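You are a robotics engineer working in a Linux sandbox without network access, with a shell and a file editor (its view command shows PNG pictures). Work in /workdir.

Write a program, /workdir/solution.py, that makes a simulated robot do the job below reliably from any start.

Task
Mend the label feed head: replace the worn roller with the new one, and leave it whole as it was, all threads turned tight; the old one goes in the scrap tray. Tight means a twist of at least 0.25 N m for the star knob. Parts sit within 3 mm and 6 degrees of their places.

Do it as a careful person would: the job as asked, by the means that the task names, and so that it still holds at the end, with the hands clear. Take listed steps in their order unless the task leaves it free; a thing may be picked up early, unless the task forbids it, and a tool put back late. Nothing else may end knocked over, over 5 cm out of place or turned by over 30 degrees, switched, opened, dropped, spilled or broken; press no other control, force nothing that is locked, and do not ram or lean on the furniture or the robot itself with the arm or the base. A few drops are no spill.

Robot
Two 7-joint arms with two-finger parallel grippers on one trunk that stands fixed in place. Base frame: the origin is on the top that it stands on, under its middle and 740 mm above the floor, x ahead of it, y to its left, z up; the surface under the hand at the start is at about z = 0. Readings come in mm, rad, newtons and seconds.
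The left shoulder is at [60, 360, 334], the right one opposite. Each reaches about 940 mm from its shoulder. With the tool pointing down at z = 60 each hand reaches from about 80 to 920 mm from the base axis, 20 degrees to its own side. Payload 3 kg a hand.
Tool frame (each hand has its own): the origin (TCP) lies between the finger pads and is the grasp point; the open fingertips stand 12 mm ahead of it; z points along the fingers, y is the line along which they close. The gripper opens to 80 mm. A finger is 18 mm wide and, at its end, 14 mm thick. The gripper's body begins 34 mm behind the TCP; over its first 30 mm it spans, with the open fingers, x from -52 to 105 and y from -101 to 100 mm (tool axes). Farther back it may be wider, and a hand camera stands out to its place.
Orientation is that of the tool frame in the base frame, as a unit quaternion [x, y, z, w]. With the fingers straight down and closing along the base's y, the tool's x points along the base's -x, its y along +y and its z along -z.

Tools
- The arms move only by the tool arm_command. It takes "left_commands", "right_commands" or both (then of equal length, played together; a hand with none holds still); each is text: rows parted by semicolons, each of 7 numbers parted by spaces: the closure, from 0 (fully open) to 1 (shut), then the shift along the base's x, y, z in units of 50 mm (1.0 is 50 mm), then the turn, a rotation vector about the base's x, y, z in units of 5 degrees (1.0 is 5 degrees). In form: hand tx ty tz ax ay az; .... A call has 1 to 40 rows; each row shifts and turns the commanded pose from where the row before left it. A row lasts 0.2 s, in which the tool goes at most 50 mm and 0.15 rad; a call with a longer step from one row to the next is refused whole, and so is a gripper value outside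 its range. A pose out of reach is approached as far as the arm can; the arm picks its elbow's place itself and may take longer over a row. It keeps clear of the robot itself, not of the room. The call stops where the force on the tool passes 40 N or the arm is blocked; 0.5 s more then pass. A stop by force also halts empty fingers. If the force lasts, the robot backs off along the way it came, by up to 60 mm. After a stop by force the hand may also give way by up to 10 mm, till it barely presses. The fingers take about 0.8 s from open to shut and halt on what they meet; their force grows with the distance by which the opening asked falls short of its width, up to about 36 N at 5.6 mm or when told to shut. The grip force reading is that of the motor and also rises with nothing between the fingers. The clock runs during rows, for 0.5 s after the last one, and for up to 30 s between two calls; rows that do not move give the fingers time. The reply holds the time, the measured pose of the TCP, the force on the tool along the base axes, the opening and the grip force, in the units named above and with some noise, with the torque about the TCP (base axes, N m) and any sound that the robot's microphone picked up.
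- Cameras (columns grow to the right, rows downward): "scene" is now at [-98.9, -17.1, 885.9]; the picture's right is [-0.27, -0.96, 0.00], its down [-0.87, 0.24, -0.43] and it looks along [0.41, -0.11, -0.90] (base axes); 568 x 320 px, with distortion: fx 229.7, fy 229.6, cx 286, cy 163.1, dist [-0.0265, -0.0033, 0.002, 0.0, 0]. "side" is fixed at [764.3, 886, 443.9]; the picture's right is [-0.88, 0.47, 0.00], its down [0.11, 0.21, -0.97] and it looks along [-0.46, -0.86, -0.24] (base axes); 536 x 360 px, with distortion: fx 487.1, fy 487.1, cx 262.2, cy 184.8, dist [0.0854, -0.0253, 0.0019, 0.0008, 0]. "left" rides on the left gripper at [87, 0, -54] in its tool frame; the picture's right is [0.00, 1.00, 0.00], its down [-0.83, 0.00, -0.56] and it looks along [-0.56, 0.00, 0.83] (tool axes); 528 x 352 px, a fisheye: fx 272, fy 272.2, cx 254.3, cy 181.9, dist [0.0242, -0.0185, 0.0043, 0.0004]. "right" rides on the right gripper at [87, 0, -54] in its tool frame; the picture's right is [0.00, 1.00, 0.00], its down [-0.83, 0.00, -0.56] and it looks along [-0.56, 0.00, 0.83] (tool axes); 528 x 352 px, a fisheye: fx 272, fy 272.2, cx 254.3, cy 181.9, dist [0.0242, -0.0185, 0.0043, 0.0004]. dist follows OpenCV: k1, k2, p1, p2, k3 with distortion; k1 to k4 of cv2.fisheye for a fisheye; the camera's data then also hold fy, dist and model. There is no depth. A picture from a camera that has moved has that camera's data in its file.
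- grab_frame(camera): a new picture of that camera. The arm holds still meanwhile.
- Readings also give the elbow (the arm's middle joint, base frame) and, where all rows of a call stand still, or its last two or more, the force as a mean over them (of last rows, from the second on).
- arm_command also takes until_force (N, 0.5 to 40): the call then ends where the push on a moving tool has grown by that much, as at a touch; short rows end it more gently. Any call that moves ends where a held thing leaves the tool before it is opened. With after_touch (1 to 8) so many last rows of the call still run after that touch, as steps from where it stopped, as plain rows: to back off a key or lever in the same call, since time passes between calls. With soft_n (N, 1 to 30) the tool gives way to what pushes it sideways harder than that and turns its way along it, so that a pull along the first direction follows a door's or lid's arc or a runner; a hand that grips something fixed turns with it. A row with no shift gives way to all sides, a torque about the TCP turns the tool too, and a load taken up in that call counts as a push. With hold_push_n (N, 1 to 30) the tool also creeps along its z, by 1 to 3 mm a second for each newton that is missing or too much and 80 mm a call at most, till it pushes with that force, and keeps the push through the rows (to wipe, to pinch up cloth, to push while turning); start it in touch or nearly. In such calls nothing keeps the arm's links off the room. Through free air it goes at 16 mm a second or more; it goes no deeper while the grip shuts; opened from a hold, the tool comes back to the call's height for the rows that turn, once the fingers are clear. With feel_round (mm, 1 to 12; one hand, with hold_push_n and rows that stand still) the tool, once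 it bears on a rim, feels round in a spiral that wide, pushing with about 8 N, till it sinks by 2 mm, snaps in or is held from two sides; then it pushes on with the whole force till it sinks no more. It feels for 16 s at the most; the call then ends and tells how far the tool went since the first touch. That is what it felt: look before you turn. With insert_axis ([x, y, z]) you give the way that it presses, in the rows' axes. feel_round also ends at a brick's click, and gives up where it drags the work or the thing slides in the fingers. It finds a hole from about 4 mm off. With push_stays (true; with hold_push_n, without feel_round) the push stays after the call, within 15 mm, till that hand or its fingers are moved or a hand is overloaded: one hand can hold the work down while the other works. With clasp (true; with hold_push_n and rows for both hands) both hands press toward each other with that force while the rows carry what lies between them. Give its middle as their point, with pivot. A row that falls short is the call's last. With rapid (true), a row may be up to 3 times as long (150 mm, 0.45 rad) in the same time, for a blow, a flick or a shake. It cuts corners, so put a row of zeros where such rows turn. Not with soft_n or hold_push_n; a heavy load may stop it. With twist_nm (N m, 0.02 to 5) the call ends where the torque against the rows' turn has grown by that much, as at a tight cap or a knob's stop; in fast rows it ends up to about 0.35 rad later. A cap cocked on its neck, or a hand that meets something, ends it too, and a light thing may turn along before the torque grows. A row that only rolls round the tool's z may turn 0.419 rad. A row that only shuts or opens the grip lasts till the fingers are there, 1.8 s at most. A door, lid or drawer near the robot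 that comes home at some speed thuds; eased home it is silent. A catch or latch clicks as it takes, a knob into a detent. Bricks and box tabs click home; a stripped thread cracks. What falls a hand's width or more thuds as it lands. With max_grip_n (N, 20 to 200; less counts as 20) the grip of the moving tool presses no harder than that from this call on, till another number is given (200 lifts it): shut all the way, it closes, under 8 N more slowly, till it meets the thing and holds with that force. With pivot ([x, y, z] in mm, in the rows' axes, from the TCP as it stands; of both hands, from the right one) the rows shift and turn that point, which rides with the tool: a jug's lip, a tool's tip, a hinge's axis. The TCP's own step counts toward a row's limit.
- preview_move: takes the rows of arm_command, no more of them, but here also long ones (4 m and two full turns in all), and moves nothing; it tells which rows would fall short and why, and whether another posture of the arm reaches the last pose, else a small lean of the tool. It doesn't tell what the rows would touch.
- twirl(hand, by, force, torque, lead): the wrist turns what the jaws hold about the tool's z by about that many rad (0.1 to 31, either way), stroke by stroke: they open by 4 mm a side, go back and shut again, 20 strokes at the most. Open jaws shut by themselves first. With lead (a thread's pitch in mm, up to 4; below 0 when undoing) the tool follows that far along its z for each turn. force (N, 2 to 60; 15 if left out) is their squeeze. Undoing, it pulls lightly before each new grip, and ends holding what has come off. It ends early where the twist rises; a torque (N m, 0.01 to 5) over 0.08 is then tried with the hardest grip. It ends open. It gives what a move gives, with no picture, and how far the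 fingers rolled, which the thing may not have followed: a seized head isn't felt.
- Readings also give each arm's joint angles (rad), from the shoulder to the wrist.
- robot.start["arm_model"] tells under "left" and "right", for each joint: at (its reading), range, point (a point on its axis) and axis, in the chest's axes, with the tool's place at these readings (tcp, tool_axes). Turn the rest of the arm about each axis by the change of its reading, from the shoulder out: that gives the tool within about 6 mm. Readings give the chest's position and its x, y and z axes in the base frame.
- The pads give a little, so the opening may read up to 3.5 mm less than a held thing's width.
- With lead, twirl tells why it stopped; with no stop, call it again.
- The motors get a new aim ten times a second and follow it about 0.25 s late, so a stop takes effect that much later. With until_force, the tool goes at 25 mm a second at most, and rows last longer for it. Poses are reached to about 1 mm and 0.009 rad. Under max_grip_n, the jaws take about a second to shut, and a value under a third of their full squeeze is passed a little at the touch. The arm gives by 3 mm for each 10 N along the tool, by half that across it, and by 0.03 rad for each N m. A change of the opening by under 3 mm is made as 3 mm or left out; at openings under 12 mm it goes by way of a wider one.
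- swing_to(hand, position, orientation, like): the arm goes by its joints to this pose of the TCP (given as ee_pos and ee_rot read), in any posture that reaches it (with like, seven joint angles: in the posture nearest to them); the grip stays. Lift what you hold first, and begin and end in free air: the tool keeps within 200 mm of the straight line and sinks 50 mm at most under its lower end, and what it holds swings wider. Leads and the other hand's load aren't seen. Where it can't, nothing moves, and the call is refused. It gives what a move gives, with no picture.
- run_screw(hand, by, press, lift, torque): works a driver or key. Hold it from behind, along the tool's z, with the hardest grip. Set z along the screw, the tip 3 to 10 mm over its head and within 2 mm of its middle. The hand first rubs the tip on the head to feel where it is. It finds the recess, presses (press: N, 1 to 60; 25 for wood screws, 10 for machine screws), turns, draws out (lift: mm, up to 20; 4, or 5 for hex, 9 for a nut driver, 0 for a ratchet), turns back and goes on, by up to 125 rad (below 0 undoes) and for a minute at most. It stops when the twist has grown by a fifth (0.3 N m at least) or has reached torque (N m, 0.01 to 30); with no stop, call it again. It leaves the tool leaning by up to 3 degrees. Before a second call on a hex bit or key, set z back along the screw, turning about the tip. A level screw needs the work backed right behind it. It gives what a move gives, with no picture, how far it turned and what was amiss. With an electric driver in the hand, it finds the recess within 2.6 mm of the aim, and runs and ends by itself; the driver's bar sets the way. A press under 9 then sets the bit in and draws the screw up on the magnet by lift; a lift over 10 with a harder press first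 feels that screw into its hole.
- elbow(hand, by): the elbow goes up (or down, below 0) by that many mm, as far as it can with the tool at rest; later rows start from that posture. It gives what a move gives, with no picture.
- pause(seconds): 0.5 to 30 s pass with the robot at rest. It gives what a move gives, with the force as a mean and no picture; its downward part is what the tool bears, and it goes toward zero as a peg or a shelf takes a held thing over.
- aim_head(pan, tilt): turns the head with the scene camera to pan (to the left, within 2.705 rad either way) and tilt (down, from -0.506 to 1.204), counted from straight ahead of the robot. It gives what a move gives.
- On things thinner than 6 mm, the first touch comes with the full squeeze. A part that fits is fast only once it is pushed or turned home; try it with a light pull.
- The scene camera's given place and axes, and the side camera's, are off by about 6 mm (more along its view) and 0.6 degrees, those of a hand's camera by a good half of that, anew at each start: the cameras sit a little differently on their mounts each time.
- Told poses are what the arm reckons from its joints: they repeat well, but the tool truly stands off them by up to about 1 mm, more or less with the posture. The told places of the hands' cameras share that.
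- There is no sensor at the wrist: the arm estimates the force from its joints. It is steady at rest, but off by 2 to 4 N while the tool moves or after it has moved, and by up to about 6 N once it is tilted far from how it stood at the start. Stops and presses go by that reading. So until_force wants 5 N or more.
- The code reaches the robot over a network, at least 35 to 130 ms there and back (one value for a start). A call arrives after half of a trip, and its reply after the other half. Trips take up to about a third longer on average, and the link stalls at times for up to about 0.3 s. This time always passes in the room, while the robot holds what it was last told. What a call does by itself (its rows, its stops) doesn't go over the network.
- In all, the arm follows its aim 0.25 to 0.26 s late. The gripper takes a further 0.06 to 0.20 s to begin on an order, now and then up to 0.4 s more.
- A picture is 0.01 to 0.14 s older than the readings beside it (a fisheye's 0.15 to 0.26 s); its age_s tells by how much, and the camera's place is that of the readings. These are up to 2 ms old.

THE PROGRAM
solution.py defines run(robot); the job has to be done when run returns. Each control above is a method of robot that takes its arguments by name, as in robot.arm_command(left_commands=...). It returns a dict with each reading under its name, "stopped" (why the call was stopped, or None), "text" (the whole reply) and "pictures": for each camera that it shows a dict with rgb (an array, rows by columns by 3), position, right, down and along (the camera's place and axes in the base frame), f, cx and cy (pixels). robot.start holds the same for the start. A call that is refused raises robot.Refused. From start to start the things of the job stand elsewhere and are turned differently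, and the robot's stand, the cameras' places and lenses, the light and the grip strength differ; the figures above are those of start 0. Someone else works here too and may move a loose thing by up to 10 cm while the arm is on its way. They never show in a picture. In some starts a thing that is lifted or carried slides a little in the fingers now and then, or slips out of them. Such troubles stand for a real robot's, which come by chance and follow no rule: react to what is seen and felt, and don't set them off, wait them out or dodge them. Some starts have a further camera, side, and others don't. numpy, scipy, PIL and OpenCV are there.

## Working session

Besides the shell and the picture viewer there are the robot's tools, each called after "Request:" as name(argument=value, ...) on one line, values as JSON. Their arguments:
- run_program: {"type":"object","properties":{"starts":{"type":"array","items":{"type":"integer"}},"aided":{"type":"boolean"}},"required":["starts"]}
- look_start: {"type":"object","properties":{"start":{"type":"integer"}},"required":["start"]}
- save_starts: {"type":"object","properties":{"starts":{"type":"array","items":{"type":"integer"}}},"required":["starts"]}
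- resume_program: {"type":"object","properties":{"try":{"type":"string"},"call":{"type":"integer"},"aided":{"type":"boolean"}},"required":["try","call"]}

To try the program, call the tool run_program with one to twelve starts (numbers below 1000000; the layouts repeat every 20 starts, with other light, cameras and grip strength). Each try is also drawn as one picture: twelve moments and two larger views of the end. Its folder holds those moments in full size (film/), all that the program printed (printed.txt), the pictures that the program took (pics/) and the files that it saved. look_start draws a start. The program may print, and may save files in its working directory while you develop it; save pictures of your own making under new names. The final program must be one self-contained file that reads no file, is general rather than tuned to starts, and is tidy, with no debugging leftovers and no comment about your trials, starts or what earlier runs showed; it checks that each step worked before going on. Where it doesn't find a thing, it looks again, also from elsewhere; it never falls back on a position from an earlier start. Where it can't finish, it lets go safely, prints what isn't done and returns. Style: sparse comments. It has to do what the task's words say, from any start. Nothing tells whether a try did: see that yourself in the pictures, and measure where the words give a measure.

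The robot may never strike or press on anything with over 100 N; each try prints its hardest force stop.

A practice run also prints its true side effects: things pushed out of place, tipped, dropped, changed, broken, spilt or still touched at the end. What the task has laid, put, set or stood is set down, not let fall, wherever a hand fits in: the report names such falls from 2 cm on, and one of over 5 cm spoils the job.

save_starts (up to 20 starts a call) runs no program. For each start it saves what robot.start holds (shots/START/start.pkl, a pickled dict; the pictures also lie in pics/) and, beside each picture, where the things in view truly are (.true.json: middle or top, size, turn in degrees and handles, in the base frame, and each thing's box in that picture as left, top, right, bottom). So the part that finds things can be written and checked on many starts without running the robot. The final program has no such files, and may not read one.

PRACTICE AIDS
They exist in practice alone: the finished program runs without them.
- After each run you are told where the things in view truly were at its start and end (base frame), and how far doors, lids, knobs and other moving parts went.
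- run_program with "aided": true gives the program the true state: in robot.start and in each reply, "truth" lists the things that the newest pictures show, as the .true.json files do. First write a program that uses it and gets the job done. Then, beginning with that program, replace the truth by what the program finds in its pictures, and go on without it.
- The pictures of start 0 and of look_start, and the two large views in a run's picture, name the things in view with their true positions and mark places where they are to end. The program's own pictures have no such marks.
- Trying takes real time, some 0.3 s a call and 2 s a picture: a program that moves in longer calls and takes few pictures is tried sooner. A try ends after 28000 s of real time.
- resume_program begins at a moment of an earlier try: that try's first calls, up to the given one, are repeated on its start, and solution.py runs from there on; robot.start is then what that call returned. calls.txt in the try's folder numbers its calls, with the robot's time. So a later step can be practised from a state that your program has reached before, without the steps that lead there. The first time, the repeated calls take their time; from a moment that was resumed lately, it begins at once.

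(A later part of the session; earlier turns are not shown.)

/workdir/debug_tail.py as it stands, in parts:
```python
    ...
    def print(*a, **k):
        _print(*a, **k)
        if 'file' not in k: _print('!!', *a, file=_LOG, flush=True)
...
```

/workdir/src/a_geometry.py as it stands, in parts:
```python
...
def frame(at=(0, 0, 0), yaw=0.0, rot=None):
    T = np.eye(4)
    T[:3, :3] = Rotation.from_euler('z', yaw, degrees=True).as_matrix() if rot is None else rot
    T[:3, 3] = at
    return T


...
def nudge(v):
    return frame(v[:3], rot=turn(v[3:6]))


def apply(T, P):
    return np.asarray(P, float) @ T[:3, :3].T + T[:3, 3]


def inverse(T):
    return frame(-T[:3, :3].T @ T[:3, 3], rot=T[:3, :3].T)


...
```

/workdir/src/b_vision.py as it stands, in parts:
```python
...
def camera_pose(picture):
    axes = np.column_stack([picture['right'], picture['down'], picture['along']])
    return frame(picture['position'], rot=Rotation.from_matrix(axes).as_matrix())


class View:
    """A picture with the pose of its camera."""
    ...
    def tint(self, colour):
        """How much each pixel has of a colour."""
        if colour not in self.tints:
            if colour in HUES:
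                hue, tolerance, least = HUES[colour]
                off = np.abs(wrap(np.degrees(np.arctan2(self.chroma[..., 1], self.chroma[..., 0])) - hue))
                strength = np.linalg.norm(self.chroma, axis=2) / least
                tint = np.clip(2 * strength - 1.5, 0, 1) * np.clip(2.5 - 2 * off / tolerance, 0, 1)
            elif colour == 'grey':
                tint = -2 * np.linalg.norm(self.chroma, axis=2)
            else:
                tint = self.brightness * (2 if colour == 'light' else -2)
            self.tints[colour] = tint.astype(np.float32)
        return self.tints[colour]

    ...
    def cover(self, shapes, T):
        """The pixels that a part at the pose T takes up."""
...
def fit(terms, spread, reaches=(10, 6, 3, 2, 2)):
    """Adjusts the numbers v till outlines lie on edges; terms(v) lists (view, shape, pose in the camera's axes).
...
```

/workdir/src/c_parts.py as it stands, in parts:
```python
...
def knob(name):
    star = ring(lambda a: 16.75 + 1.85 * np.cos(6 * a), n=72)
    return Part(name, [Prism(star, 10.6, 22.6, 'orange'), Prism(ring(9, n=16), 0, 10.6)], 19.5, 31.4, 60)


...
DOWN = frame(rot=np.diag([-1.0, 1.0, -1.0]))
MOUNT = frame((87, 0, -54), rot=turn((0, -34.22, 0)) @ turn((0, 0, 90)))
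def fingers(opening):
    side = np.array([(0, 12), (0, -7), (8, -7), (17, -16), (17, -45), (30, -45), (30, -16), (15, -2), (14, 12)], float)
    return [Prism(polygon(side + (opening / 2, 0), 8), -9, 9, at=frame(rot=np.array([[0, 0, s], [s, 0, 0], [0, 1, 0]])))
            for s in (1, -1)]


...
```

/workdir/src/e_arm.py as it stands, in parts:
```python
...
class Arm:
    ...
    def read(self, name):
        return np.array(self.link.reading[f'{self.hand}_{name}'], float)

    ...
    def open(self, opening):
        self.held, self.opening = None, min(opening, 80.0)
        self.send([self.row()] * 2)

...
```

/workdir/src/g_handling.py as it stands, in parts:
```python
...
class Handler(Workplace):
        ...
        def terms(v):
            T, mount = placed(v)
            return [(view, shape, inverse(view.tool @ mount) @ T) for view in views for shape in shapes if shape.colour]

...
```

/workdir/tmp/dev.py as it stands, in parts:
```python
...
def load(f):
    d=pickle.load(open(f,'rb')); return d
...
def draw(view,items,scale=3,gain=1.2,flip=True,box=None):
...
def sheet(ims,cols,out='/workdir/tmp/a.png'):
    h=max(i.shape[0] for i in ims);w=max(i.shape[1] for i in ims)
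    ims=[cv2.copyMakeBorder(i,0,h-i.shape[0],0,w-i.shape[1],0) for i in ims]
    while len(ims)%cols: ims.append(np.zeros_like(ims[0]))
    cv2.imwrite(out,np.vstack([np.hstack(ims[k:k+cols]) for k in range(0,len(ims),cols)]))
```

```bash
cd /workdir && grep -v '^      t=' runs/011_start0/log.txt | cut -c1-260
```

```text
  > survey  t=0.0
    travel left  v000 -> [330. 640. 400.] yaw [0. 0. 0.] twist -1
    travel right  v000 -> [ 330. -640.  400.] yaw [-0.  0.  0.] twist 1
    travel left  v001 -> [ 266.  -106.5  195. ] yaw [-180.2    0.     0. ] twist -69
    travel left  v002 -> [260.2 -43.5 195. ] yaw [-236.4    0.     0. ] twist -128
    travel left  v003 -> [ 260.2 -153.5  195. ] yaw [-116.4    0.     0. ] twist -3
    travel left  v004 -> [260.2 -98.5 195. ] yaw [3.6 0.  0. ] twist 115
    calibrate left    v005 q=0.72 [255.4 -99.6   0. ] y-90.1 l0.0 mount [-2.5  1.2 -1.3] q [0.85, 0.85, 0.84, 0.84, 0.82, 0.83, 0.72]
    calibrate left    v005 q=0.60 [255.4 -99.5   0. ] y-90.1 l0.0 mount [-2.6  1.2 -1.2] q [0.6]
  > take_off first star knob t=29.8
  > pull_off first star knob t=29.8
    travel left  v005 -> [255.5 -21.6 156.6] yaw [-227.9    0.     0. ] twist -120
  > lay_aside left first star knob  t=130.7
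    measure_hold  v007 True hold [ 0.4  0.  -1.3] y-120.1 l0.3 at [255.5 -21.3 130.7] y-88.6 l0.5 | true [255.0, -22.0, 142.0] y-88.0 l0 err [ 0.4  0.6 -0. ] q (0.72, 0.77, 28)
    travel left  v007 -> [ 100.  -120.4   50.8] yaw [-270.    -0.2    0.1] twist -140
  > set_down left first star knob  t=143.8
    measure_hold  v008 True hold [ 0.6  0.1 -1.4] y-120.5 l0.2 at [  98.6 -120.1   29.7] y-29.9 l0.6 | true [99.0, -121.0, 41.0] y-29.0 l1 err [-0.4  1.   0. ] q [0.76]
    sight left first star knob v009 [ 101.1 -120.1    0. ] y-30.3 l0.0 (was [ 100. -120.    0.] y-30.1 l0.0) | true [101.0, -120.0, 12.0] y-30.0 l0 err [ 0.1 -0.1 -0.7] q [0.81, 0.81, 0.79]
  > take_off second star knob t=150.2
  > pull_off second star knob t=150.2
    travel left  v009 -> [ 255.2 -177.6  156.6] yaw [-235.    0.    0.] twist -120
  > lay_aside left second star knob  t=242.9
    measure_hold  v011 True hold [-0.2  0.1  0.3] y-120.4 l1.6 at [ 255.3 -178.2  131.5] y-89.5 l1.7 | true [256.0, -178.0, 142.0] y-89.0 l0 err [-0.4 -0.   0.8] q (0.65, 0.71, 28)
    preview fails [array([ 256. , -177.9,  400. ]), array([ 128. , -158.9,  400. ]), array([   0.1, -139.8,  400. ]), array([   0.1, -139.8,   49.2]), array([   0.1, -139.8,   19.2])] left hand would fall short: row 11, 12, 13, 14 (row 11: the arm would meet t
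    travel left  v011 -> [479.9 239.8  49.2] yaw [-89.7  -1.6  -0.4] twist -29
  > set_down left second star knob  t=259.4
    measure_hold  v012 True hold [ 1.2 -0.  -0.9] y-120.3 l0.9 at [480.  237.9  29.4] y149.8 l2.4 | true [480.0, 239.0, 41.0] y150.0 l2 err [ 0.  -0.6 -0.3] q (0.75, 0.78, 28)
    sight left second star knob v013 [479.8 240.7   0. ] y150.7 l0.0 (was [480. 240.   0.] y149.9 l0.0) | true [480.0, 241.0, 12.0] y150.0 l0 err [-0.2 -0.3 -0.7] q [0.8, 0.78, 0.77]
  > take_off bridge t=266.5
  > pull_off bridge t=266.5
    travel left  v013 -> [255.4 -99.6 145. ] yaw [-90.1   0.    0. ] twist 22
  > lay_aside left bridge  t=278.9
    measure_hold  v014 True hold [0.1 0.  0.7] y-0.1 l0.2 at [255.9 -99.  131.8] y-90.2 l0.2 | true [256.0, -99.0, 135.0] y-90.0 l0 err [-0.1 -0.   0.8] q [0.92]
    travel left  v014 -> [379.9 400.1  42.3] yaw [-59.9   0.   -0.2] twist -22
  > set_down left bridge  t=285.2
    measure_hold  v015 True hold [0.2 0.  0.6] y-0.1 l0.3 at [380.3 398.2  30. ] y-60.2 l0.4 | true [380.0, 398.0, 34.0] y-60.0 l0 err [0.3 0.2 0. ] q [0.97]
    sight left bridge v016 [380.5 399.8   0.2] y-59.7 l0.0 (was [380. 400.   0.] y-60.1 l0.0) | true [380.0, 400.0, 4.0] y-60.0 l0 err [ 0.5 -0.2  0.2] q [0.99, 0.73]
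  > take_off collar t=291.9
  > pull_off collar t=291.9
    travel left  v016 -> [ 255.3 -116.1  133. ] yaw [-110.1    0.     0. ] twist 3
  > lay_aside left collar  t=310.2
    measure_hold  v017 True hold [ 0.1 -0.   0.5] y20.1 l0.7 at [ 256.  -116.1  120.2] y-90.1 l0.7 | true [256.0, -116.0, 126.0] y-88.0 l1 err [-0.  -0.1  0.2] q [0.97]
    preview fails [array([ 256. , -116.1,  133.2]), array([ 128. , -128.1,  133.2]), array([  -0. , -140.1,  133.2]), array([  -0. , -140.1,   43. ]), array([  -0. , -140.1,   13. ])] left hand would fall short: row 6, 7 (row 6: the arm would meet the robot's 
    preview fails [array([ 256. , -116.1,  133.2]), array([ 128. , -128.1,  133.2]), array([  -0. , -140.1,   43. ]), array([  -0. , -140.1,   13. ])] left hand would fall short: row 5, 6 (row 5: the arm would meet the robot's body; short by 16.0 mm and 0.122 
    preview fails [array([ 256. , -116.1,  133.2]), array([122.4, -68.4, 133.2]), array([  -0. , -140.1,  133.2]), array([  -0. , -140.1,   43. ]), array([  -0. , -140.1,   13. ])] left hand would fall short: row 6, 7 (row 6: the arm would meet the robot's bod
    preview fails [array([ 256. , -116.1,  165. ]), array([122.4, -68.4, 165. ]), array([  -0. , -140.1,  165. ]), array([  -0. , -140.1,   43. ]), array([  -0. , -140.1,   13. ])] left hand would fall short: row 6, 7 (row 6: the arm would meet the robot's bod
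    preview fails [array([ 256. , -116.1,  143.2]), array([122.4, -68.4, 165. ]), array([  -0. , -140.1,  165. ]), array([  -0. , -140.1,   43. ]), array([  -0. , -140.1,   13. ])] left hand would fall short: row 6, 7 (row 6: the arm would meet the robot's bod
    preview fails [array([ 256. , -116.1,  133.2]), array([ 118. , -148. ,  133.2]), array([ -20. , -179.9,  133.2]), array([ -20. , -179.9,   43. ]), array([ -20. , -179.9,   13. ])] left hand would fall short: row 3 (row 3: the arm would meet the robot's bod
    preview fails [array([ 256. , -116.1,  165. ]), array([ 118., -148.,  165.]), array([ -20. , -179.9,  165. ]), array([ -20. , -179.9,   43. ]), array([ -20. , -179.9,   13. ])] left hand would fall short: row 3 (row 3: the arm would meet the robot's body; 
    preview fails [array([ 256. , -116.1,  143.2]), array([ 118., -148.,  165.]), array([ -20. , -179.9,  165. ]), array([ -20. , -179.9,   43. ]), array([ -20. , -179.9,   13. ])] left hand would fall short: row 3 (row 3: the arm would meet the robot's body; 
    preview fails [array([ 256. , -116.1,  200. ]), array([ 118., -148.,  200.]), array([ -20. , -179.9,  200. ]), array([ -20. , -179.9,   43. ]), array([ -20. , -179.9,   13. ])] left hand would fall short: row 3 (row 3: the arm would meet the robot's body; 
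    preview fails [array([ 256. , -116.1,  143.2]), array([ 118., -148.,  200.]), array([ -20. , -179.9,  200. ]), array([ -20. , -179.9,   43. ]), array([ -20. , -179.9,   13. ])] left hand would fall short: row 4 (row 4: the arm would meet the robot's body; 
    preview fails [array([ 256. , -116.1,  400. ]), array([ 118., -168.,  400.]), array([ -20. , -219.9,  400. ]), array([ -20. , -219.9,   43. ]), array([ -20. , -219.9,   13. ])] left hand would fall short: row 4, 5, 6, 7, 8 (row 4: the arm would meet the ot
    preview fails [array([ 256. , -116.1,  143.2]), array([ 118., -168.,  400.]), array([ -20. , -219.9,  400. ]), array([ -20. , -219.9,   43. ]), array([ -20. , -219.9,   13. ])] left hand would fall short: row 4, 5, 6, 7, 8 (row 4: the arm would meet the ot
    travel left  v017 -> [580.  280.1  43. ] yaw [-60.2  -0.7   0. ] twist -6
  > set_down left collar  t=338.0
    measure_hold  v018 True hold [-0.1 -0.1  0.5] y20.1 l0.7 at [579.7 280.1  29.9] y-40.0 l0.3 | true [580.0, 280.0, 35.0] y-38.0 l0 err [-0.4  0.1  0.9] q [1.0]
    sight left collar v019 [580.6 279.    0. ] y-40.1 l0.0 (was [580. 280.   0.] y-40.1 l0.0) | true [580.0, 279.0, 6.0] y-38.0 l0 err [ 0.6 -0.   0. ] q [0.99]
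  > scrap  t=344.3
  > pull_off worn roller t=344.3
    travel left  v019 -> [ 255.3 -116.1  133. ] yaw [-110.1    0.     0. ] twist 3
    measure_hold  v020 True hold [-0.6 -0.   0.4] y20.1 l0.6 at [ 255.5 -115.7  119.4] y-90.1 l0.2 | true [255.0, -116.0, 147.0] y-90.0 l0 err [0.4 0.4 0.4] q [0.97]
    travel left  v020 -> [ 304.2 -363.7  128.6] yaw [-116.3    0.5    0.2] twist 0
    sight left scrap tray v021 None (was [ 304.5 -363.1    0. ] y113.8 l0.0) | true [300.0, -370.0, 19.0] y-90.0 l0 err [4.5 6.9 0. ] q [0.12, 0.03]
  > search left scrap tray t=367.5
    travel left  v021 -> [ 303.5 -363.5  200. ] yaw [-196.4    0.     0. ] twist -80
    sight left scrap tray v022 [ 300.  -369.1   -0. ] y90.2 l0.0 (was [ 304.5 -363.1    0. ] y113.8 l0.0) | true [300.0, -370.0, 19.0] y-90.0 l0 err [ 0.   0.9 -0. ] q [0.68]
    travel left  v022 -> [ 299.7 -369.7  128.6] yaw [-119.9    0.5    0.1] twist -3
    sight left scrap tray v023 [ 300.3 -369.7   -0.1] y89.9 l0.0 (was [ 300.  -369.1   -0. ] y90.2 l0.0) | true [300.0, -370.0, 19.0] y-90.0 l0 err [ 0.3  0.3 -0.1] q [0.78]
  > set_down left worn roller  t=375.5
    measure_hold  v024 True hold [-0.7  0.   0.4] y20.1 l0.5 at [ 300.1 -368.7   79.4] y-100.3 l0.3 | true [300.0, -369.0, 107.0] y-100.0 l0 err [0.1 0.1 0.4] q [0.92]
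  > put_back new roller t=382.8
  > pick left new roller t=382.8
    travel left  v024 -> [250.8  90.5  84. ] yaw [-100.    0.    0.] twist -0
    sight left new roller v025 [256.1  90.9   0.1] y0.0 l0.0 (was [250.8  90.5   0. ] y0.0 l0.0) | true [256.0, 91.0, 28.0] y152.0 l0 err [ 0.1 -0.1  0.1] q [0.99]
  > put_on new roller t=397.1
    measure_hold  v026 True hold [ 0.4  0.1 -0. ] y99.5 l0.5 at [255.5  91.   24.7] y0.0 l0.5 | true [256.0, 91.0, 53.0] y152.0 l0 err [-0.3 -0.  -0.3] q [0.98]
    travel left  v026 -> [ 255.4 -115.7  169. ] yaw [-109.6   -0.1   -0.5] twist 3
    measure_hold  v027 True hold [ 0.5  0.1 -0.1] y99.5 l0.5 at [ 254.8 -116.1  119.2] y-10.2 l0.3 | true [255.0, -116.0, 147.0] y142.0 l0 err [-0.3 -0.1  0.2] q [0.99]
  > put_back collar t=414.6
  > pick left collar t=414.6
    travel left  v027 -> [580.6 279.   40. ] yaw [-60.1  -0.   -0. ] twist -6
    sight left collar v028 [580.3 279.3   0. ] y-40.1 l0.0 (was [580.6 279.    0. ] y-40.1 l0.0) | true [580.0, 279.0, 6.0] y-38.0 l0 err [0.3 0.3 0. ] q [0.97]
  > put_on collar t=428.3
    measure_hold  v029 True hold [-0.7  0.   0.2] y20.3 l0.4 at [580.  279.7  24.9] y-40.1 l0.1 | true [580.0, 279.0, 30.0] y-38.0 l0 err [-0.   0.7  0.9] q [1.0]
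    travel left  v029 -> [ 255.1 -116.7  132.3] yaw [-110.4   -0.3    0.1] twist 2
    measure_hold  v030 True hold [-0.7 -0.   0.2] y20.3 l0.4 at [ 255.2 -116.2  119.4] y-90.3 l0.2 | true [255.0, -116.0, 125.0] y-88.0 l0 err [ 0.2 -0.2  0.4] q [0.96]
  > put_back bridge t=446.2
  > pick left bridge t=446.2
    travel left  v030 -> [380.5 399.8  36.2] yaw [-59.7  -0.   -0. ] twist -22
    sight left bridge v031 [380.2 399.5   0.3] y-59.7 l0.0 (was [380.5 399.8   0.2] y-59.7 l0.0) | true [380.0, 400.0, 4.0] y-60.0 l0 err [ 0.2 -0.5  0.3] q [1.0, 0.74]
  > put_on bridge t=459.4
    measure_hold  v032 True hold [-0.3  0.   0.3] y-0.4 l0.1 at [380.4 399.8  25.9] y-59.8 l0.3 | true [381.0, 400.0, 29.0] y-60.0 l0 err [-0.6 -0.2  0.9] q [0.99]
    travel left  v032 -> [255.3 -99.9 143.7] yaw [-89.7  -0.1  -0.1] twist 22
    measure_hold  v033 True hold [-0.2  0.   0.3] y-0.4 l0.2 at [ 255.9 -100.2  130.8] y-90.3 l0.2 | true [256.0, -101.0, 134.0] y-90.0 l0 err [-0.1  0.8  0.8] q [0.95]
  > screw_on first star knob t=476.1
  > pick left first star knob t=476.1
    travel left  v033 -> [ 101.1 -120.1   50.6] yaw [-90.3   0.   -0. ] twist 40
    sight left first star knob v034 [ 101.  -120.4    0. ] y-30.1 l0.0 (was [ 101.1 -120.1    0. ] y-30.3 l0.0) | true [101.0, -120.0, 12.0] y-30.0 l0 err [ 0.  -0.4 -0.7] q [0.78, 0.78, 0.78]
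  > put_on first star knob t=489.5
    measure_hold  v035 True hold [-0.5  0.   0.4] y59.8 l0.1 at [ 101.1 -120.6   25. ] y-30.1 l0.1 | true [101.0, -121.0, 36.0] y-30.0 l0 err [0.1 0.4 0.3] q [0.83]
    travel left  v035 -> [255.5 -22.1 150.1] yaw [-89.8  -0.   -0.1] twist 18
    measure_hold  v036 True hold [-1.4 -0.   1.1] y59.8 l1.3 at [255.  -20.4 131.5] y-30.1 l1.2 | true [255.0, -22.0, 142.0] y-30.0 l0 err [-0.   1.4  0.8] q (0.69, 0.75, 28)
    measure_hold  v037 False hold [ 0.3  0.  -0.4] y-59.8 l0.1 at [254.9 -21.5 113.1] y89.9 l0.3 | true [255.0, -22.0, 124.0] y90.0 l0 err [-0.2  0.5  0.4] q (0.34, 0.41, 28)
    measure_hold  v038 False hold [ 0.1  0.1 -0.6] y59.8 l0.1 at [254.8 -21.5 112.2] y-150.7 l0.3 | true [255.0, -22.0, 123.0] y-151.0 l0 err [-0.2  0.4  0.5] q (0.35, 0.42, 28)
    measure_hold  v039 True hold [-0.6  0.   0.4] y-179.9 l1.0 at [255.1 -21.9 111.4] y-31.2 l1.1 | true [255.0, -22.0, 122.0] y-31.0 l0 err [ 0.3 -0.   0.7] q (0.41, 0.44, 28)
    measure_hold  v040 False hold [-0.   0.   0.2] y-60.0 l0.1 at [255.  -21.7 110.5] y88.4 l0.2 | true [255.0, -22.0, 121.0] y89.0 l0 err [0.  0.4 0.8] q (0.4, 0.44, 28)
    measure_hold  v041 True hold [-0.1 -0.   0.1] y60.1 l1.6 at [254.9 -21.3 109.9] y-151.9 l1.8 | true [255.0, -22.0, 121.0] y-152.0 l0 err [0.2 0.5 0.2] q (0.4, 0.44, 28)
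    measure_hold  v042 True hold [-3.1  0.   2.6] y-179.8 l1.0 at [257.  -22.7 111.3] y-32.1 l1.1 | true [255.0, -22.0, 120.0] y-32.0 l0 err [ 2.2 -0.9  2.6] q (0.39, 0.45, 28)
    measure_hold  v043 True hold [-3.   0.  -0.6] y-60.2 l7.2 at [255.  -21.7 110.7] y87.3 l6.9 | true [255.0, -22.0, 119.0] y87.0 l0 err [ 1.1 -0.4  2.9] q (0.4, 0.46, 28)
    measure_hold  v044 True hold [-2.1  0.  -1.1] y59.8 l2.9 at [255.5 -22.  108.7] y-152.9 l3.0 | true [255.0, -22.0, 118.0] y-153.0 l0 err [ 1.  -0.3  2. ] q (0.4, 0.42, 28)
    measure_hold  v045 False hold [-0.7  0.  -0.2] y179.9 l0.5 at [255.1 -21.6 107.8] y-33.2 l0.1 | true [255.0, -22.0, 117.0] y-33.0 l0 err [0.2 0.4 2.1] q (0.38, 0.42, 28)
    measure_hold  v046 True hold [-0.1 -0.  -1.9] y-60.3 l0.1 at [255.2 -21.9 106. ] y-61.0 l0.2 | true [255.0, -22.0, 117.0] y-61.0 l0 err [0.2 0.1 0.3] q [0.79]
  > screw_on second star knob t=629.2
  > pick left second star knob t=629.2
    travel left  v046 -> [479.8 240.7  50.6] yaw [-89.3  -0.   -0. ] twist -28
    sight left second star knob v047 [479.7 241.3   0.1] y150.5 l0.0 (was [479.8 240.7   0. ] y150.7 l0.0) | true [480.0, 241.0, 12.0] y150.0 l0 err [-0.3  0.3 -0.6] q [0.8, 0.8, 0.8]
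  > put_on second star knob t=641.1
    measure_hold  v048 True hold [ 0.2  0.  -0. ] y-120.3 l0.3 at [479.7 240.8  25. ] y150.1 l0.5 | true [480.0, 241.0, 36.0] y150.0 l0 err [-0.2 -0.1  0.3] q [0.77]
    travel left  v048 -> [ 255.2 -177.4  150.5] yaw [-89.8   0.2  -0.2] twist 25
    measure_hold  v049 True hold [0.1 0.  0.2] y-120.3 l0.2 at [ 255.4 -176.2  131.7] y150.2 l0.3 | true [255.0, -177.0, 143.0] y150.0 l0 err [ 0.3  0.8 -0. ] q [0.77]
    measure_hold  v050 True hold [ 0.4 -0.  -0. ] y120.0 l0.7 at [ 254.8 -177.5  112.6] y-90.4 l0.7 | true [255.0, -178.0, 124.0] y-90.0 l0 err [-0.1  0.4 -0.1] q (0.49, 0.5, 28)
    measure_hold  v051 True hold [0.6 0.  0.2] y-119.9 l1.2 at [ 255.1 -177.5  111.8] y29.2 l1.0 | true [255.0, -178.0, 123.0] y30.0 l0 err [0.2 0.4 0.1] q (0.46, 0.47, 28)
    measure_hold  v052 True hold [-1.5  0.   1.9] y0.1 l2.1 at [ 257.2 -178.8  112.4] y149.3 l2.1 | true [255.0, -178.0, 122.0] y149.0 l0 err [ 1.8 -0.6  1.7] q (0.49, 0.55, 28)
    measure_hold  v053 True hold [-0.7  0.  -1.2] y120.3 l1.2 at [ 256.  -178.2  110.6] y-90.6 l0.8 | true [255.0, -178.0, 121.0] y-91.0 l0 err [ 0.8 -0.1  0.9] q (0.45, 0.51, 28)
    measure_hold  v054 True hold [ 0.3  0.  -1.6] y-120.2 l0.9 at [ 254.8 -177.1  108.9] y29.4 l0.8 | true [255.0, -178.0, 121.0] y29.0 l0 err [-0.   0.8 -0.8] q (0.48, 0.53, 28)
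    measure_hold  v055 True hold [-0.8  0.1  1.3] y0.2 l1.3 at [ 256.6 -178.6  109.5] y148.7 l1.6 | true [255.0, -178.0, 120.0] y149.0 l0 err [ 1.4 -0.4  0.8] q (0.52, 0.59, 28)
    measure_hold  v056 True hold [ 0.6 -0.  -0.8] y119.8 l1.1 at [ 254.7 -177.3  107.7] y-91.5 l1.0 | true [255.0, -178.0, 119.0] y-91.0 l0 err [-0.1  0.5 -0. ] q (0.43, 0.46, 28)
    measure_hold  v057 True hold [-0.1  0.  -0.5] y-119.8 l1.0 at [ 254.9 -177.3  106.9] y28.5 l0.8 | true [255.0, -178.0, 118.0] y28.0 l0 err [-0.   0.6  0.2] q (0.42, 0.46, 28)
    measure_hold  v058 False hold [ 0.3  0.1 -0.4] y-0.0 l0.2 at [ 255.4 -177.6  106. ] y148.2 l0.1 | true [255.0, -178.0, 117.0] y148.0 l0 err [0.4 0.4 0.3] q (0.37, 0.43, 28)
    measure_hold  v059 True hold [ 0.  -0.1  0.1] y119.7 l0.4 at [ 255.5 -177.6  106.4] y120.7 l0.2 | true [255.0, -178.0, 117.0] y121.0 l0 err [0.5 0.4 0.7] q [0.81]
  > inspect  t=778.1
    travel left  v059 -> [255.4 -99.6 195. ] yaw [-180.1    0.     0. ] twist -68
  > withdraw  t=781.2 q [0.6, 0.16, 0.91, 0.9, 0.9, 0.9, 0.9]
    travel left  v060 -> [330. 640. 400.] yaw [0. 0. 0.] twist -1
!! The feed head is mended.
!! robot time 789.1 real 1083 pictures 60
```

```bash
cd /workdir && cat > tmp/k1.py <<'E'
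exec(open('/workdir/tmp/dev.py').read())
np.set_printoptions(precision=2,suppress=True,linewidth=200)
def vw(f):
    d=load(f); h=d['hand']; tool=camera_pose(d['pic'])@inverse(MOUNT); tool[:3,3]=d['read'][h+'_ee_pos']
    v=View(d['pic'],tool@d['mount']); v.tool=tool; v.d=d
    v.hidden=v.cover(fingers(d['read'][h+'_gripper_width']+(5 if d['held'] else 0)),tool)
    return v
def truepose(d,part,key):
    ts=[t for t in d['truth'] if key in t['name'] and 'centre' in t]
    g=d['poses'][part]
    t=min(ts,key=lambda t:np.linalg.norm(np.array(t['centre'])-g[:3,3]))
    return t
if __name__=='__main__':
    K=knob('k'); ims=[]
    for n in (7,11,35,36,37,40,42,45,46,50,55,58):
        v=vw(f'runs/011_start0/v{n:03d}.pkl'); d=v.d
        t=truepose(d,d['held'],'star knob')
        P=frame(np.array(t['centre'])-(0,0,11.3),t['yaw'])
        im=draw(v,[],4,1.0)
        ims.append(im[250:700,820:1380])
    sheet(ims,4)
E
python tmp/k1.py
```

```text
(no output)
```

View /workdir/tmp/a.png

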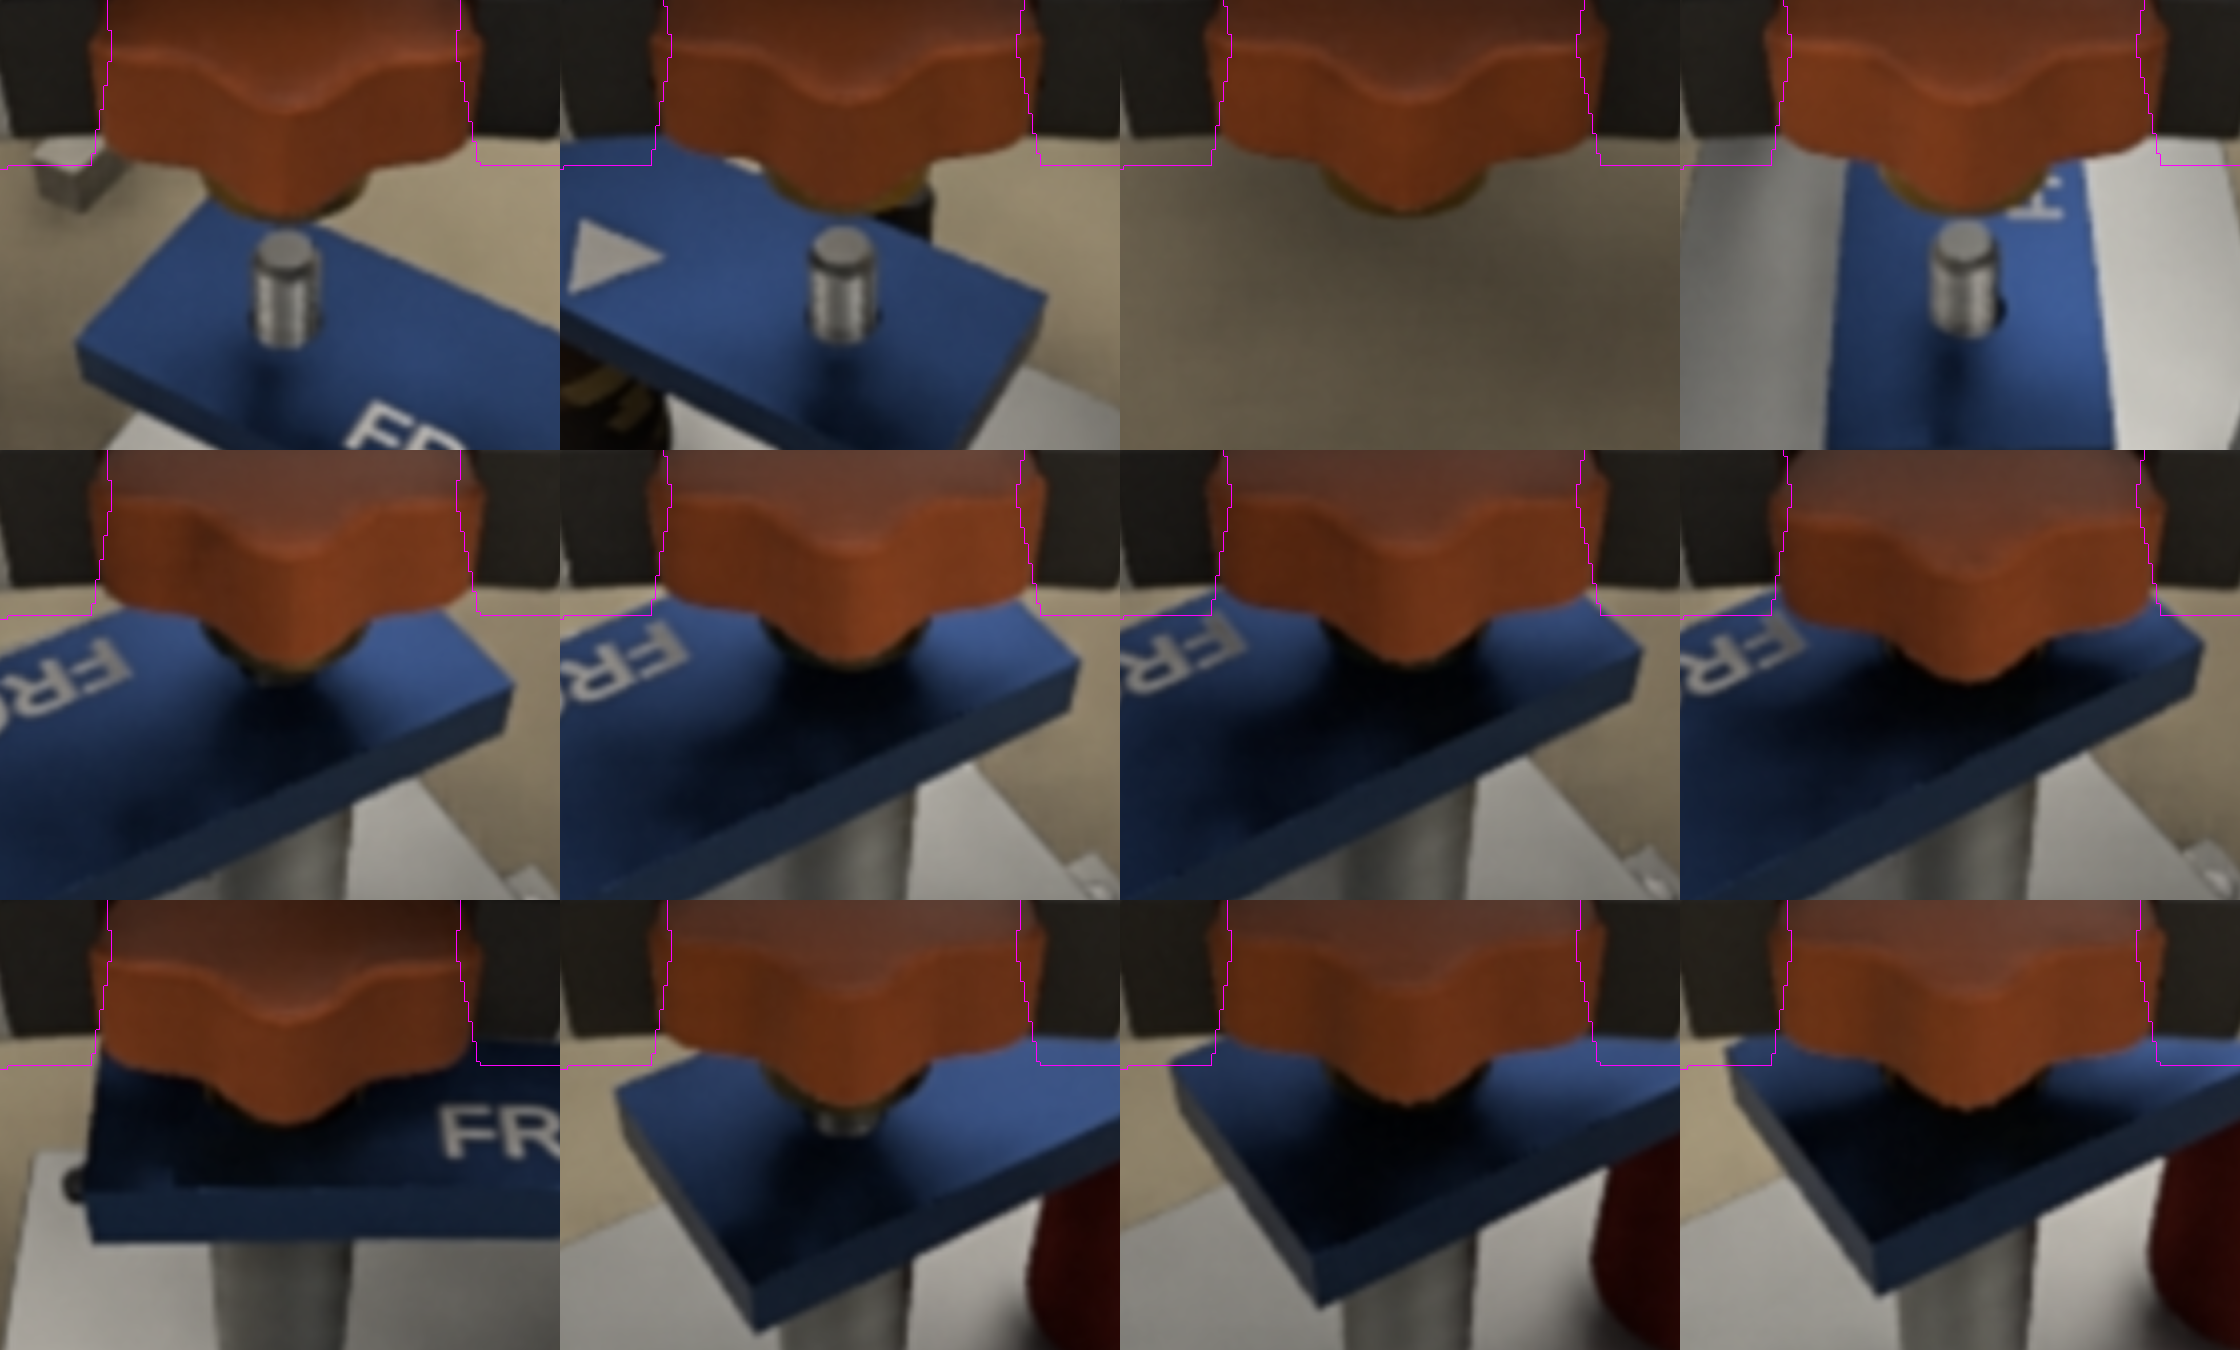

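```bash
cd /workdir && cat > tmp/k2.py <<'E'
exec(open('/workdir/tmp/k1.py').read().split("if __name__")[0])
K=knob('k'); ims=[]
for n in (7,11,35,36,37,42,50,58):
    v=vw(f'runs/011_start0/v{n:03d}.pkl'); d=v.d
    t=truepose(d,d['held'],'star knob')
    T=inverse(d['mount'])@d['hold']
    im=draw(v,[(K.shapes[0],T)],4,1.5)
    ims.append(im[0:560,820:1380])
sheet(ims,4)
E
python tmp/k2.py
```

```text
(no output)
```

View /workdir/tmp/a.png

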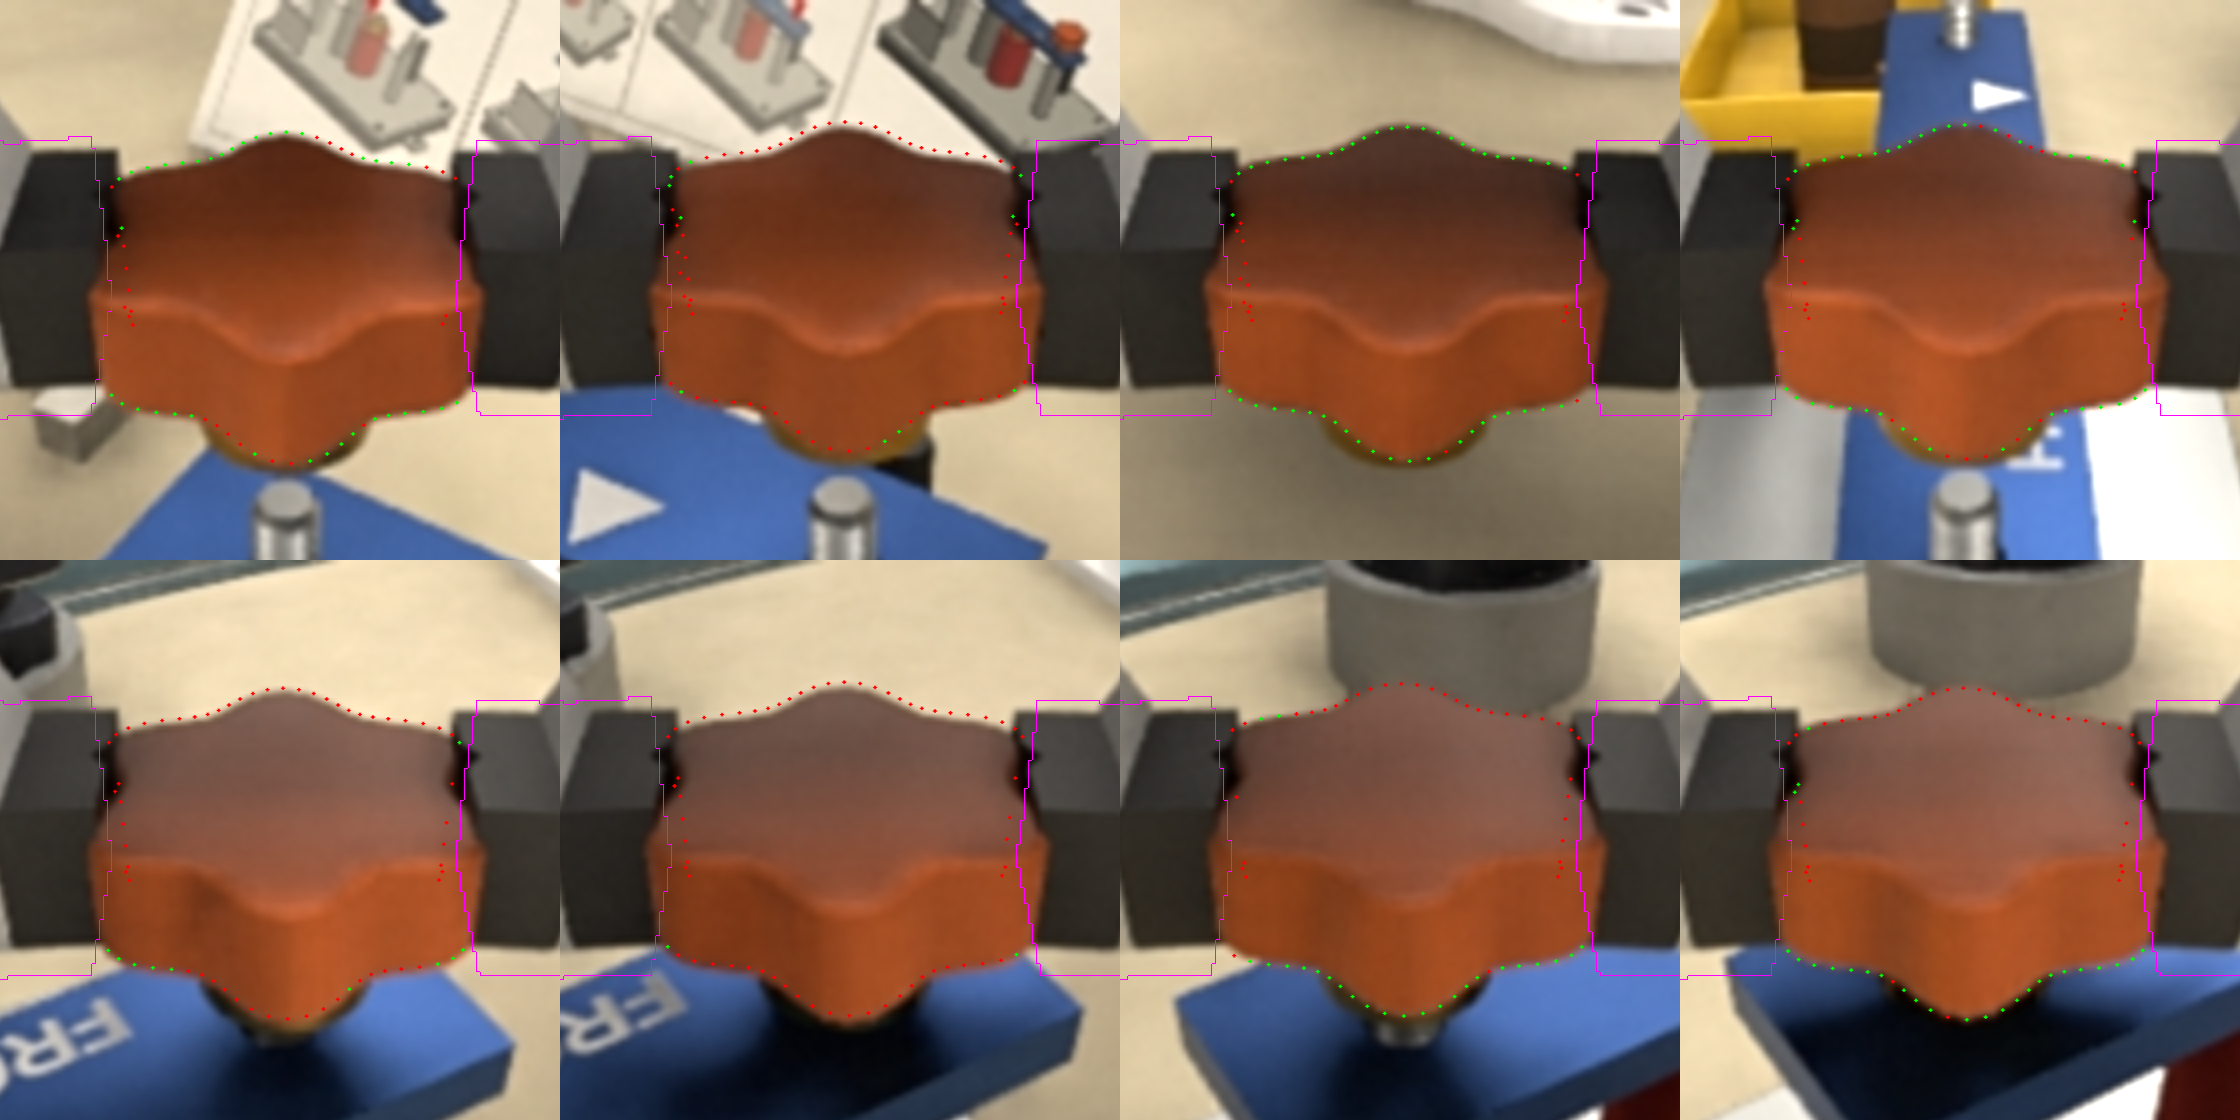

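```bash
cd /workdir && python - <<'E'
import re
p='src/b_vision.py'; s=open(p).read()
s=s.replace("""            elif colour == 'grey':""","""            elif colour == 'warm':
                tint = 4 * self.chroma[..., 0]
            elif colour == 'grey':""")
open(p,'w').write(s)
E
cat > tmp/k3.py <<'E'
exec(open('/workdir/tmp/k1.py').read().split("if __name__")[0])
import sys
K=knob('k'); ims=[]
for variant in ('orange','warm','warm+lobes'):
  K.shapes[0].colour=variant.split('+')[0]
  res=[]
  for n in (7,8,11,12,35,36,*range(37,47),48,49,*range(50,60)):
    v=vw(f'runs/011_start0/v{n:03d}.pkl'); d=v.d
    if 'lobes' in variant: v.hidden[:]=0
    t=truepose(d,d['held'],'star knob')
    before=inverse(d['mount'])@DOWN; after=frame((0,0,-K.grip),0)
    x,q=fit(lambda x:K.terms(v,before@nudge(x)@after),(4,1,4,.7,6,1.5),(10,6,3,2,2))
    W=v.tool@DOWN@nudge(x)@after
    e=apply(W,K.middle)-t['centre']
    res.append([*x,q,*e])
    if 'lobes' in variant:
        print(n,x,round(q,2),e)
        if n in (7,11,35,36,37,42,50,58): ims.append(draw(v,[(K.shapes[0],before@nudge(x)@after)],4,1.5)[0:560,820:1380])
  res=np.array(res); print(variant,'mean',res.mean(0),'\n   std',res.std(0),'minq',res[:,6].min())
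sheet(ims,4)
E
python tmp/k3.py
```

```text
orange mean [-0.01 -0.   -0.54 -0.02 -0.96 -0.11  0.54  0.14  0.4   0.26] 
   std [0.68 0.04 0.89 0.09 0.82 0.19 0.17 0.29 0.34 0.48] minq 0.3484848484848485
warm mean [-0.06  0.02 -0.58  0.   -0.07 -0.03  0.75  0.22  0.28  0.22] 
   std [0.39 0.04 1.09 0.13 0.37 0.24 0.04 0.29 0.32 0.32] minq 0.6875
7 [-0.3  -0.06 -0.75 -0.11  0.72 -0.35] 0.58 [-0.27  0.07  0.55]
8 [-0.46  0.21 -0.6   0.01  1.11  0.5 ] 0.58 [-0.55 -0.2   0.81]
11 [-0.41  0.05  0.43 -0.1   1.73 -0.14] 0.57 [-0.61 -0.17  0.93]
12 [ 0.63 -0.08 -0.43 -0.34  0.06 -0.21] 0.64 [0.02 0.14 0.19]
35 [-1.3  -0.02  1.01 -0.06  1.06 -0.18] 0.7 [0.07 1.37 0.92]
36 [-1.95  0.05  1.54 -0.12  1.9  -0.03] 0.62 [0.05 2.02 1.25]
37 [-1.56 -0.01  0.6  -0.03  2.    0.03] 0.6 [ 1.72 -0.59  1.41]
38 [-1.87  0.01  0.59  0.17  2.14 -0.27] 0.6 [ 1.79 -0.7   1.69]
39 [-1.73 -0.01  1.23  0.08  1.91 -0.08] 0.64 [ 1.62 -0.8   1.53]
40 [-1.75  0.02  1.18 -0.15  1.86 -0.09] 0.64 [ 1.72 -0.66  1.78]
41 [-1.32  0.01  0.88  0.07  1.92  0.11] 0.65 [ 1.66 -0.4   0.98]
42 [-2.1   0.05  1.34 -0.03  1.91  0.23] 0.64 [ 1.7  -0.58  1.34]
43 [-2.45 -0.   -1.81  0.03  2.21 -0.28] 0.62 [ 1.87 -0.82  1.71]
44 [-2.48  0.04 -1.26  0.08  2.26 -0.26] 0.62 [ 1.94 -0.95  1.84]
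45 [-2.25 -0.02 -0.69  0.09  1.5  -0.37] 0.64 [ 1.71 -0.58  1.62]
46 [-1.23  0.1  -0.96  0.16  1.47 -0.18] 0.66 [-1.03  0.22  1.24]
48 [-0.9  -0.02  0.86 -0.16  1.21 -0.32] 0.68 [-0.27  1.19  1.17]
49 [-1.12  0.01  1.1  -0.03  1.56 -0.16] 0.66 [0.34 2.17 0.91]
50 [-1.18  0.01  1.22  0.02  1.81  0.26] 0.7 [ 1.53 -0.63  1.13]
51 [-0.54  0.09  1.11  0.03  1.19  0.41] 0.69 [ 1.48 -0.46  1.01]
52 [-1.27  0.08  1.72  0.    1.86  0.3 ] 0.68 [ 1.59 -0.55  1.53]
53 [-1.85  0.09 -0.27  0.25  2.41  0.65] 0.61 [ 1.94 -0.84  1.83]
54 [-2.08  0.14  0.39  0.23  2.57  0.32] 0.59 [ 2.36 -0.73  1.2 ]
55 [-0.8   0.08  1.27 -0.27  1.14  0.48] 0.69 [ 1.29 -0.39  0.78]
56 [-1.01  0.08  0.43 -0.1   1.73  0.32] 0.61 [ 1.54 -0.64  1.24]
57 [-1.92  0.08  0.92 -0.05  1.97  0.18] 0.6 [ 1.87 -0.61  1.63]
58 [-1.21  0.02  1.04 -0.17  1.67  0.36] 0.65 [ 1.94 -0.47  1.74]
59 [-0.88 -0.01  0.78  0.11  0.81 -0.44] 0.7 [-0.52  0.38  1.38]
warm+lobes mean [-1.33  0.04  0.46 -0.01  1.63  0.03  0.64  1.02 -0.15  1.26] 
   std [0.71 0.06 0.92 0.14 0.55 0.3  0.04 1.01 0.83 0.41] minq 0.5729166666666666
```

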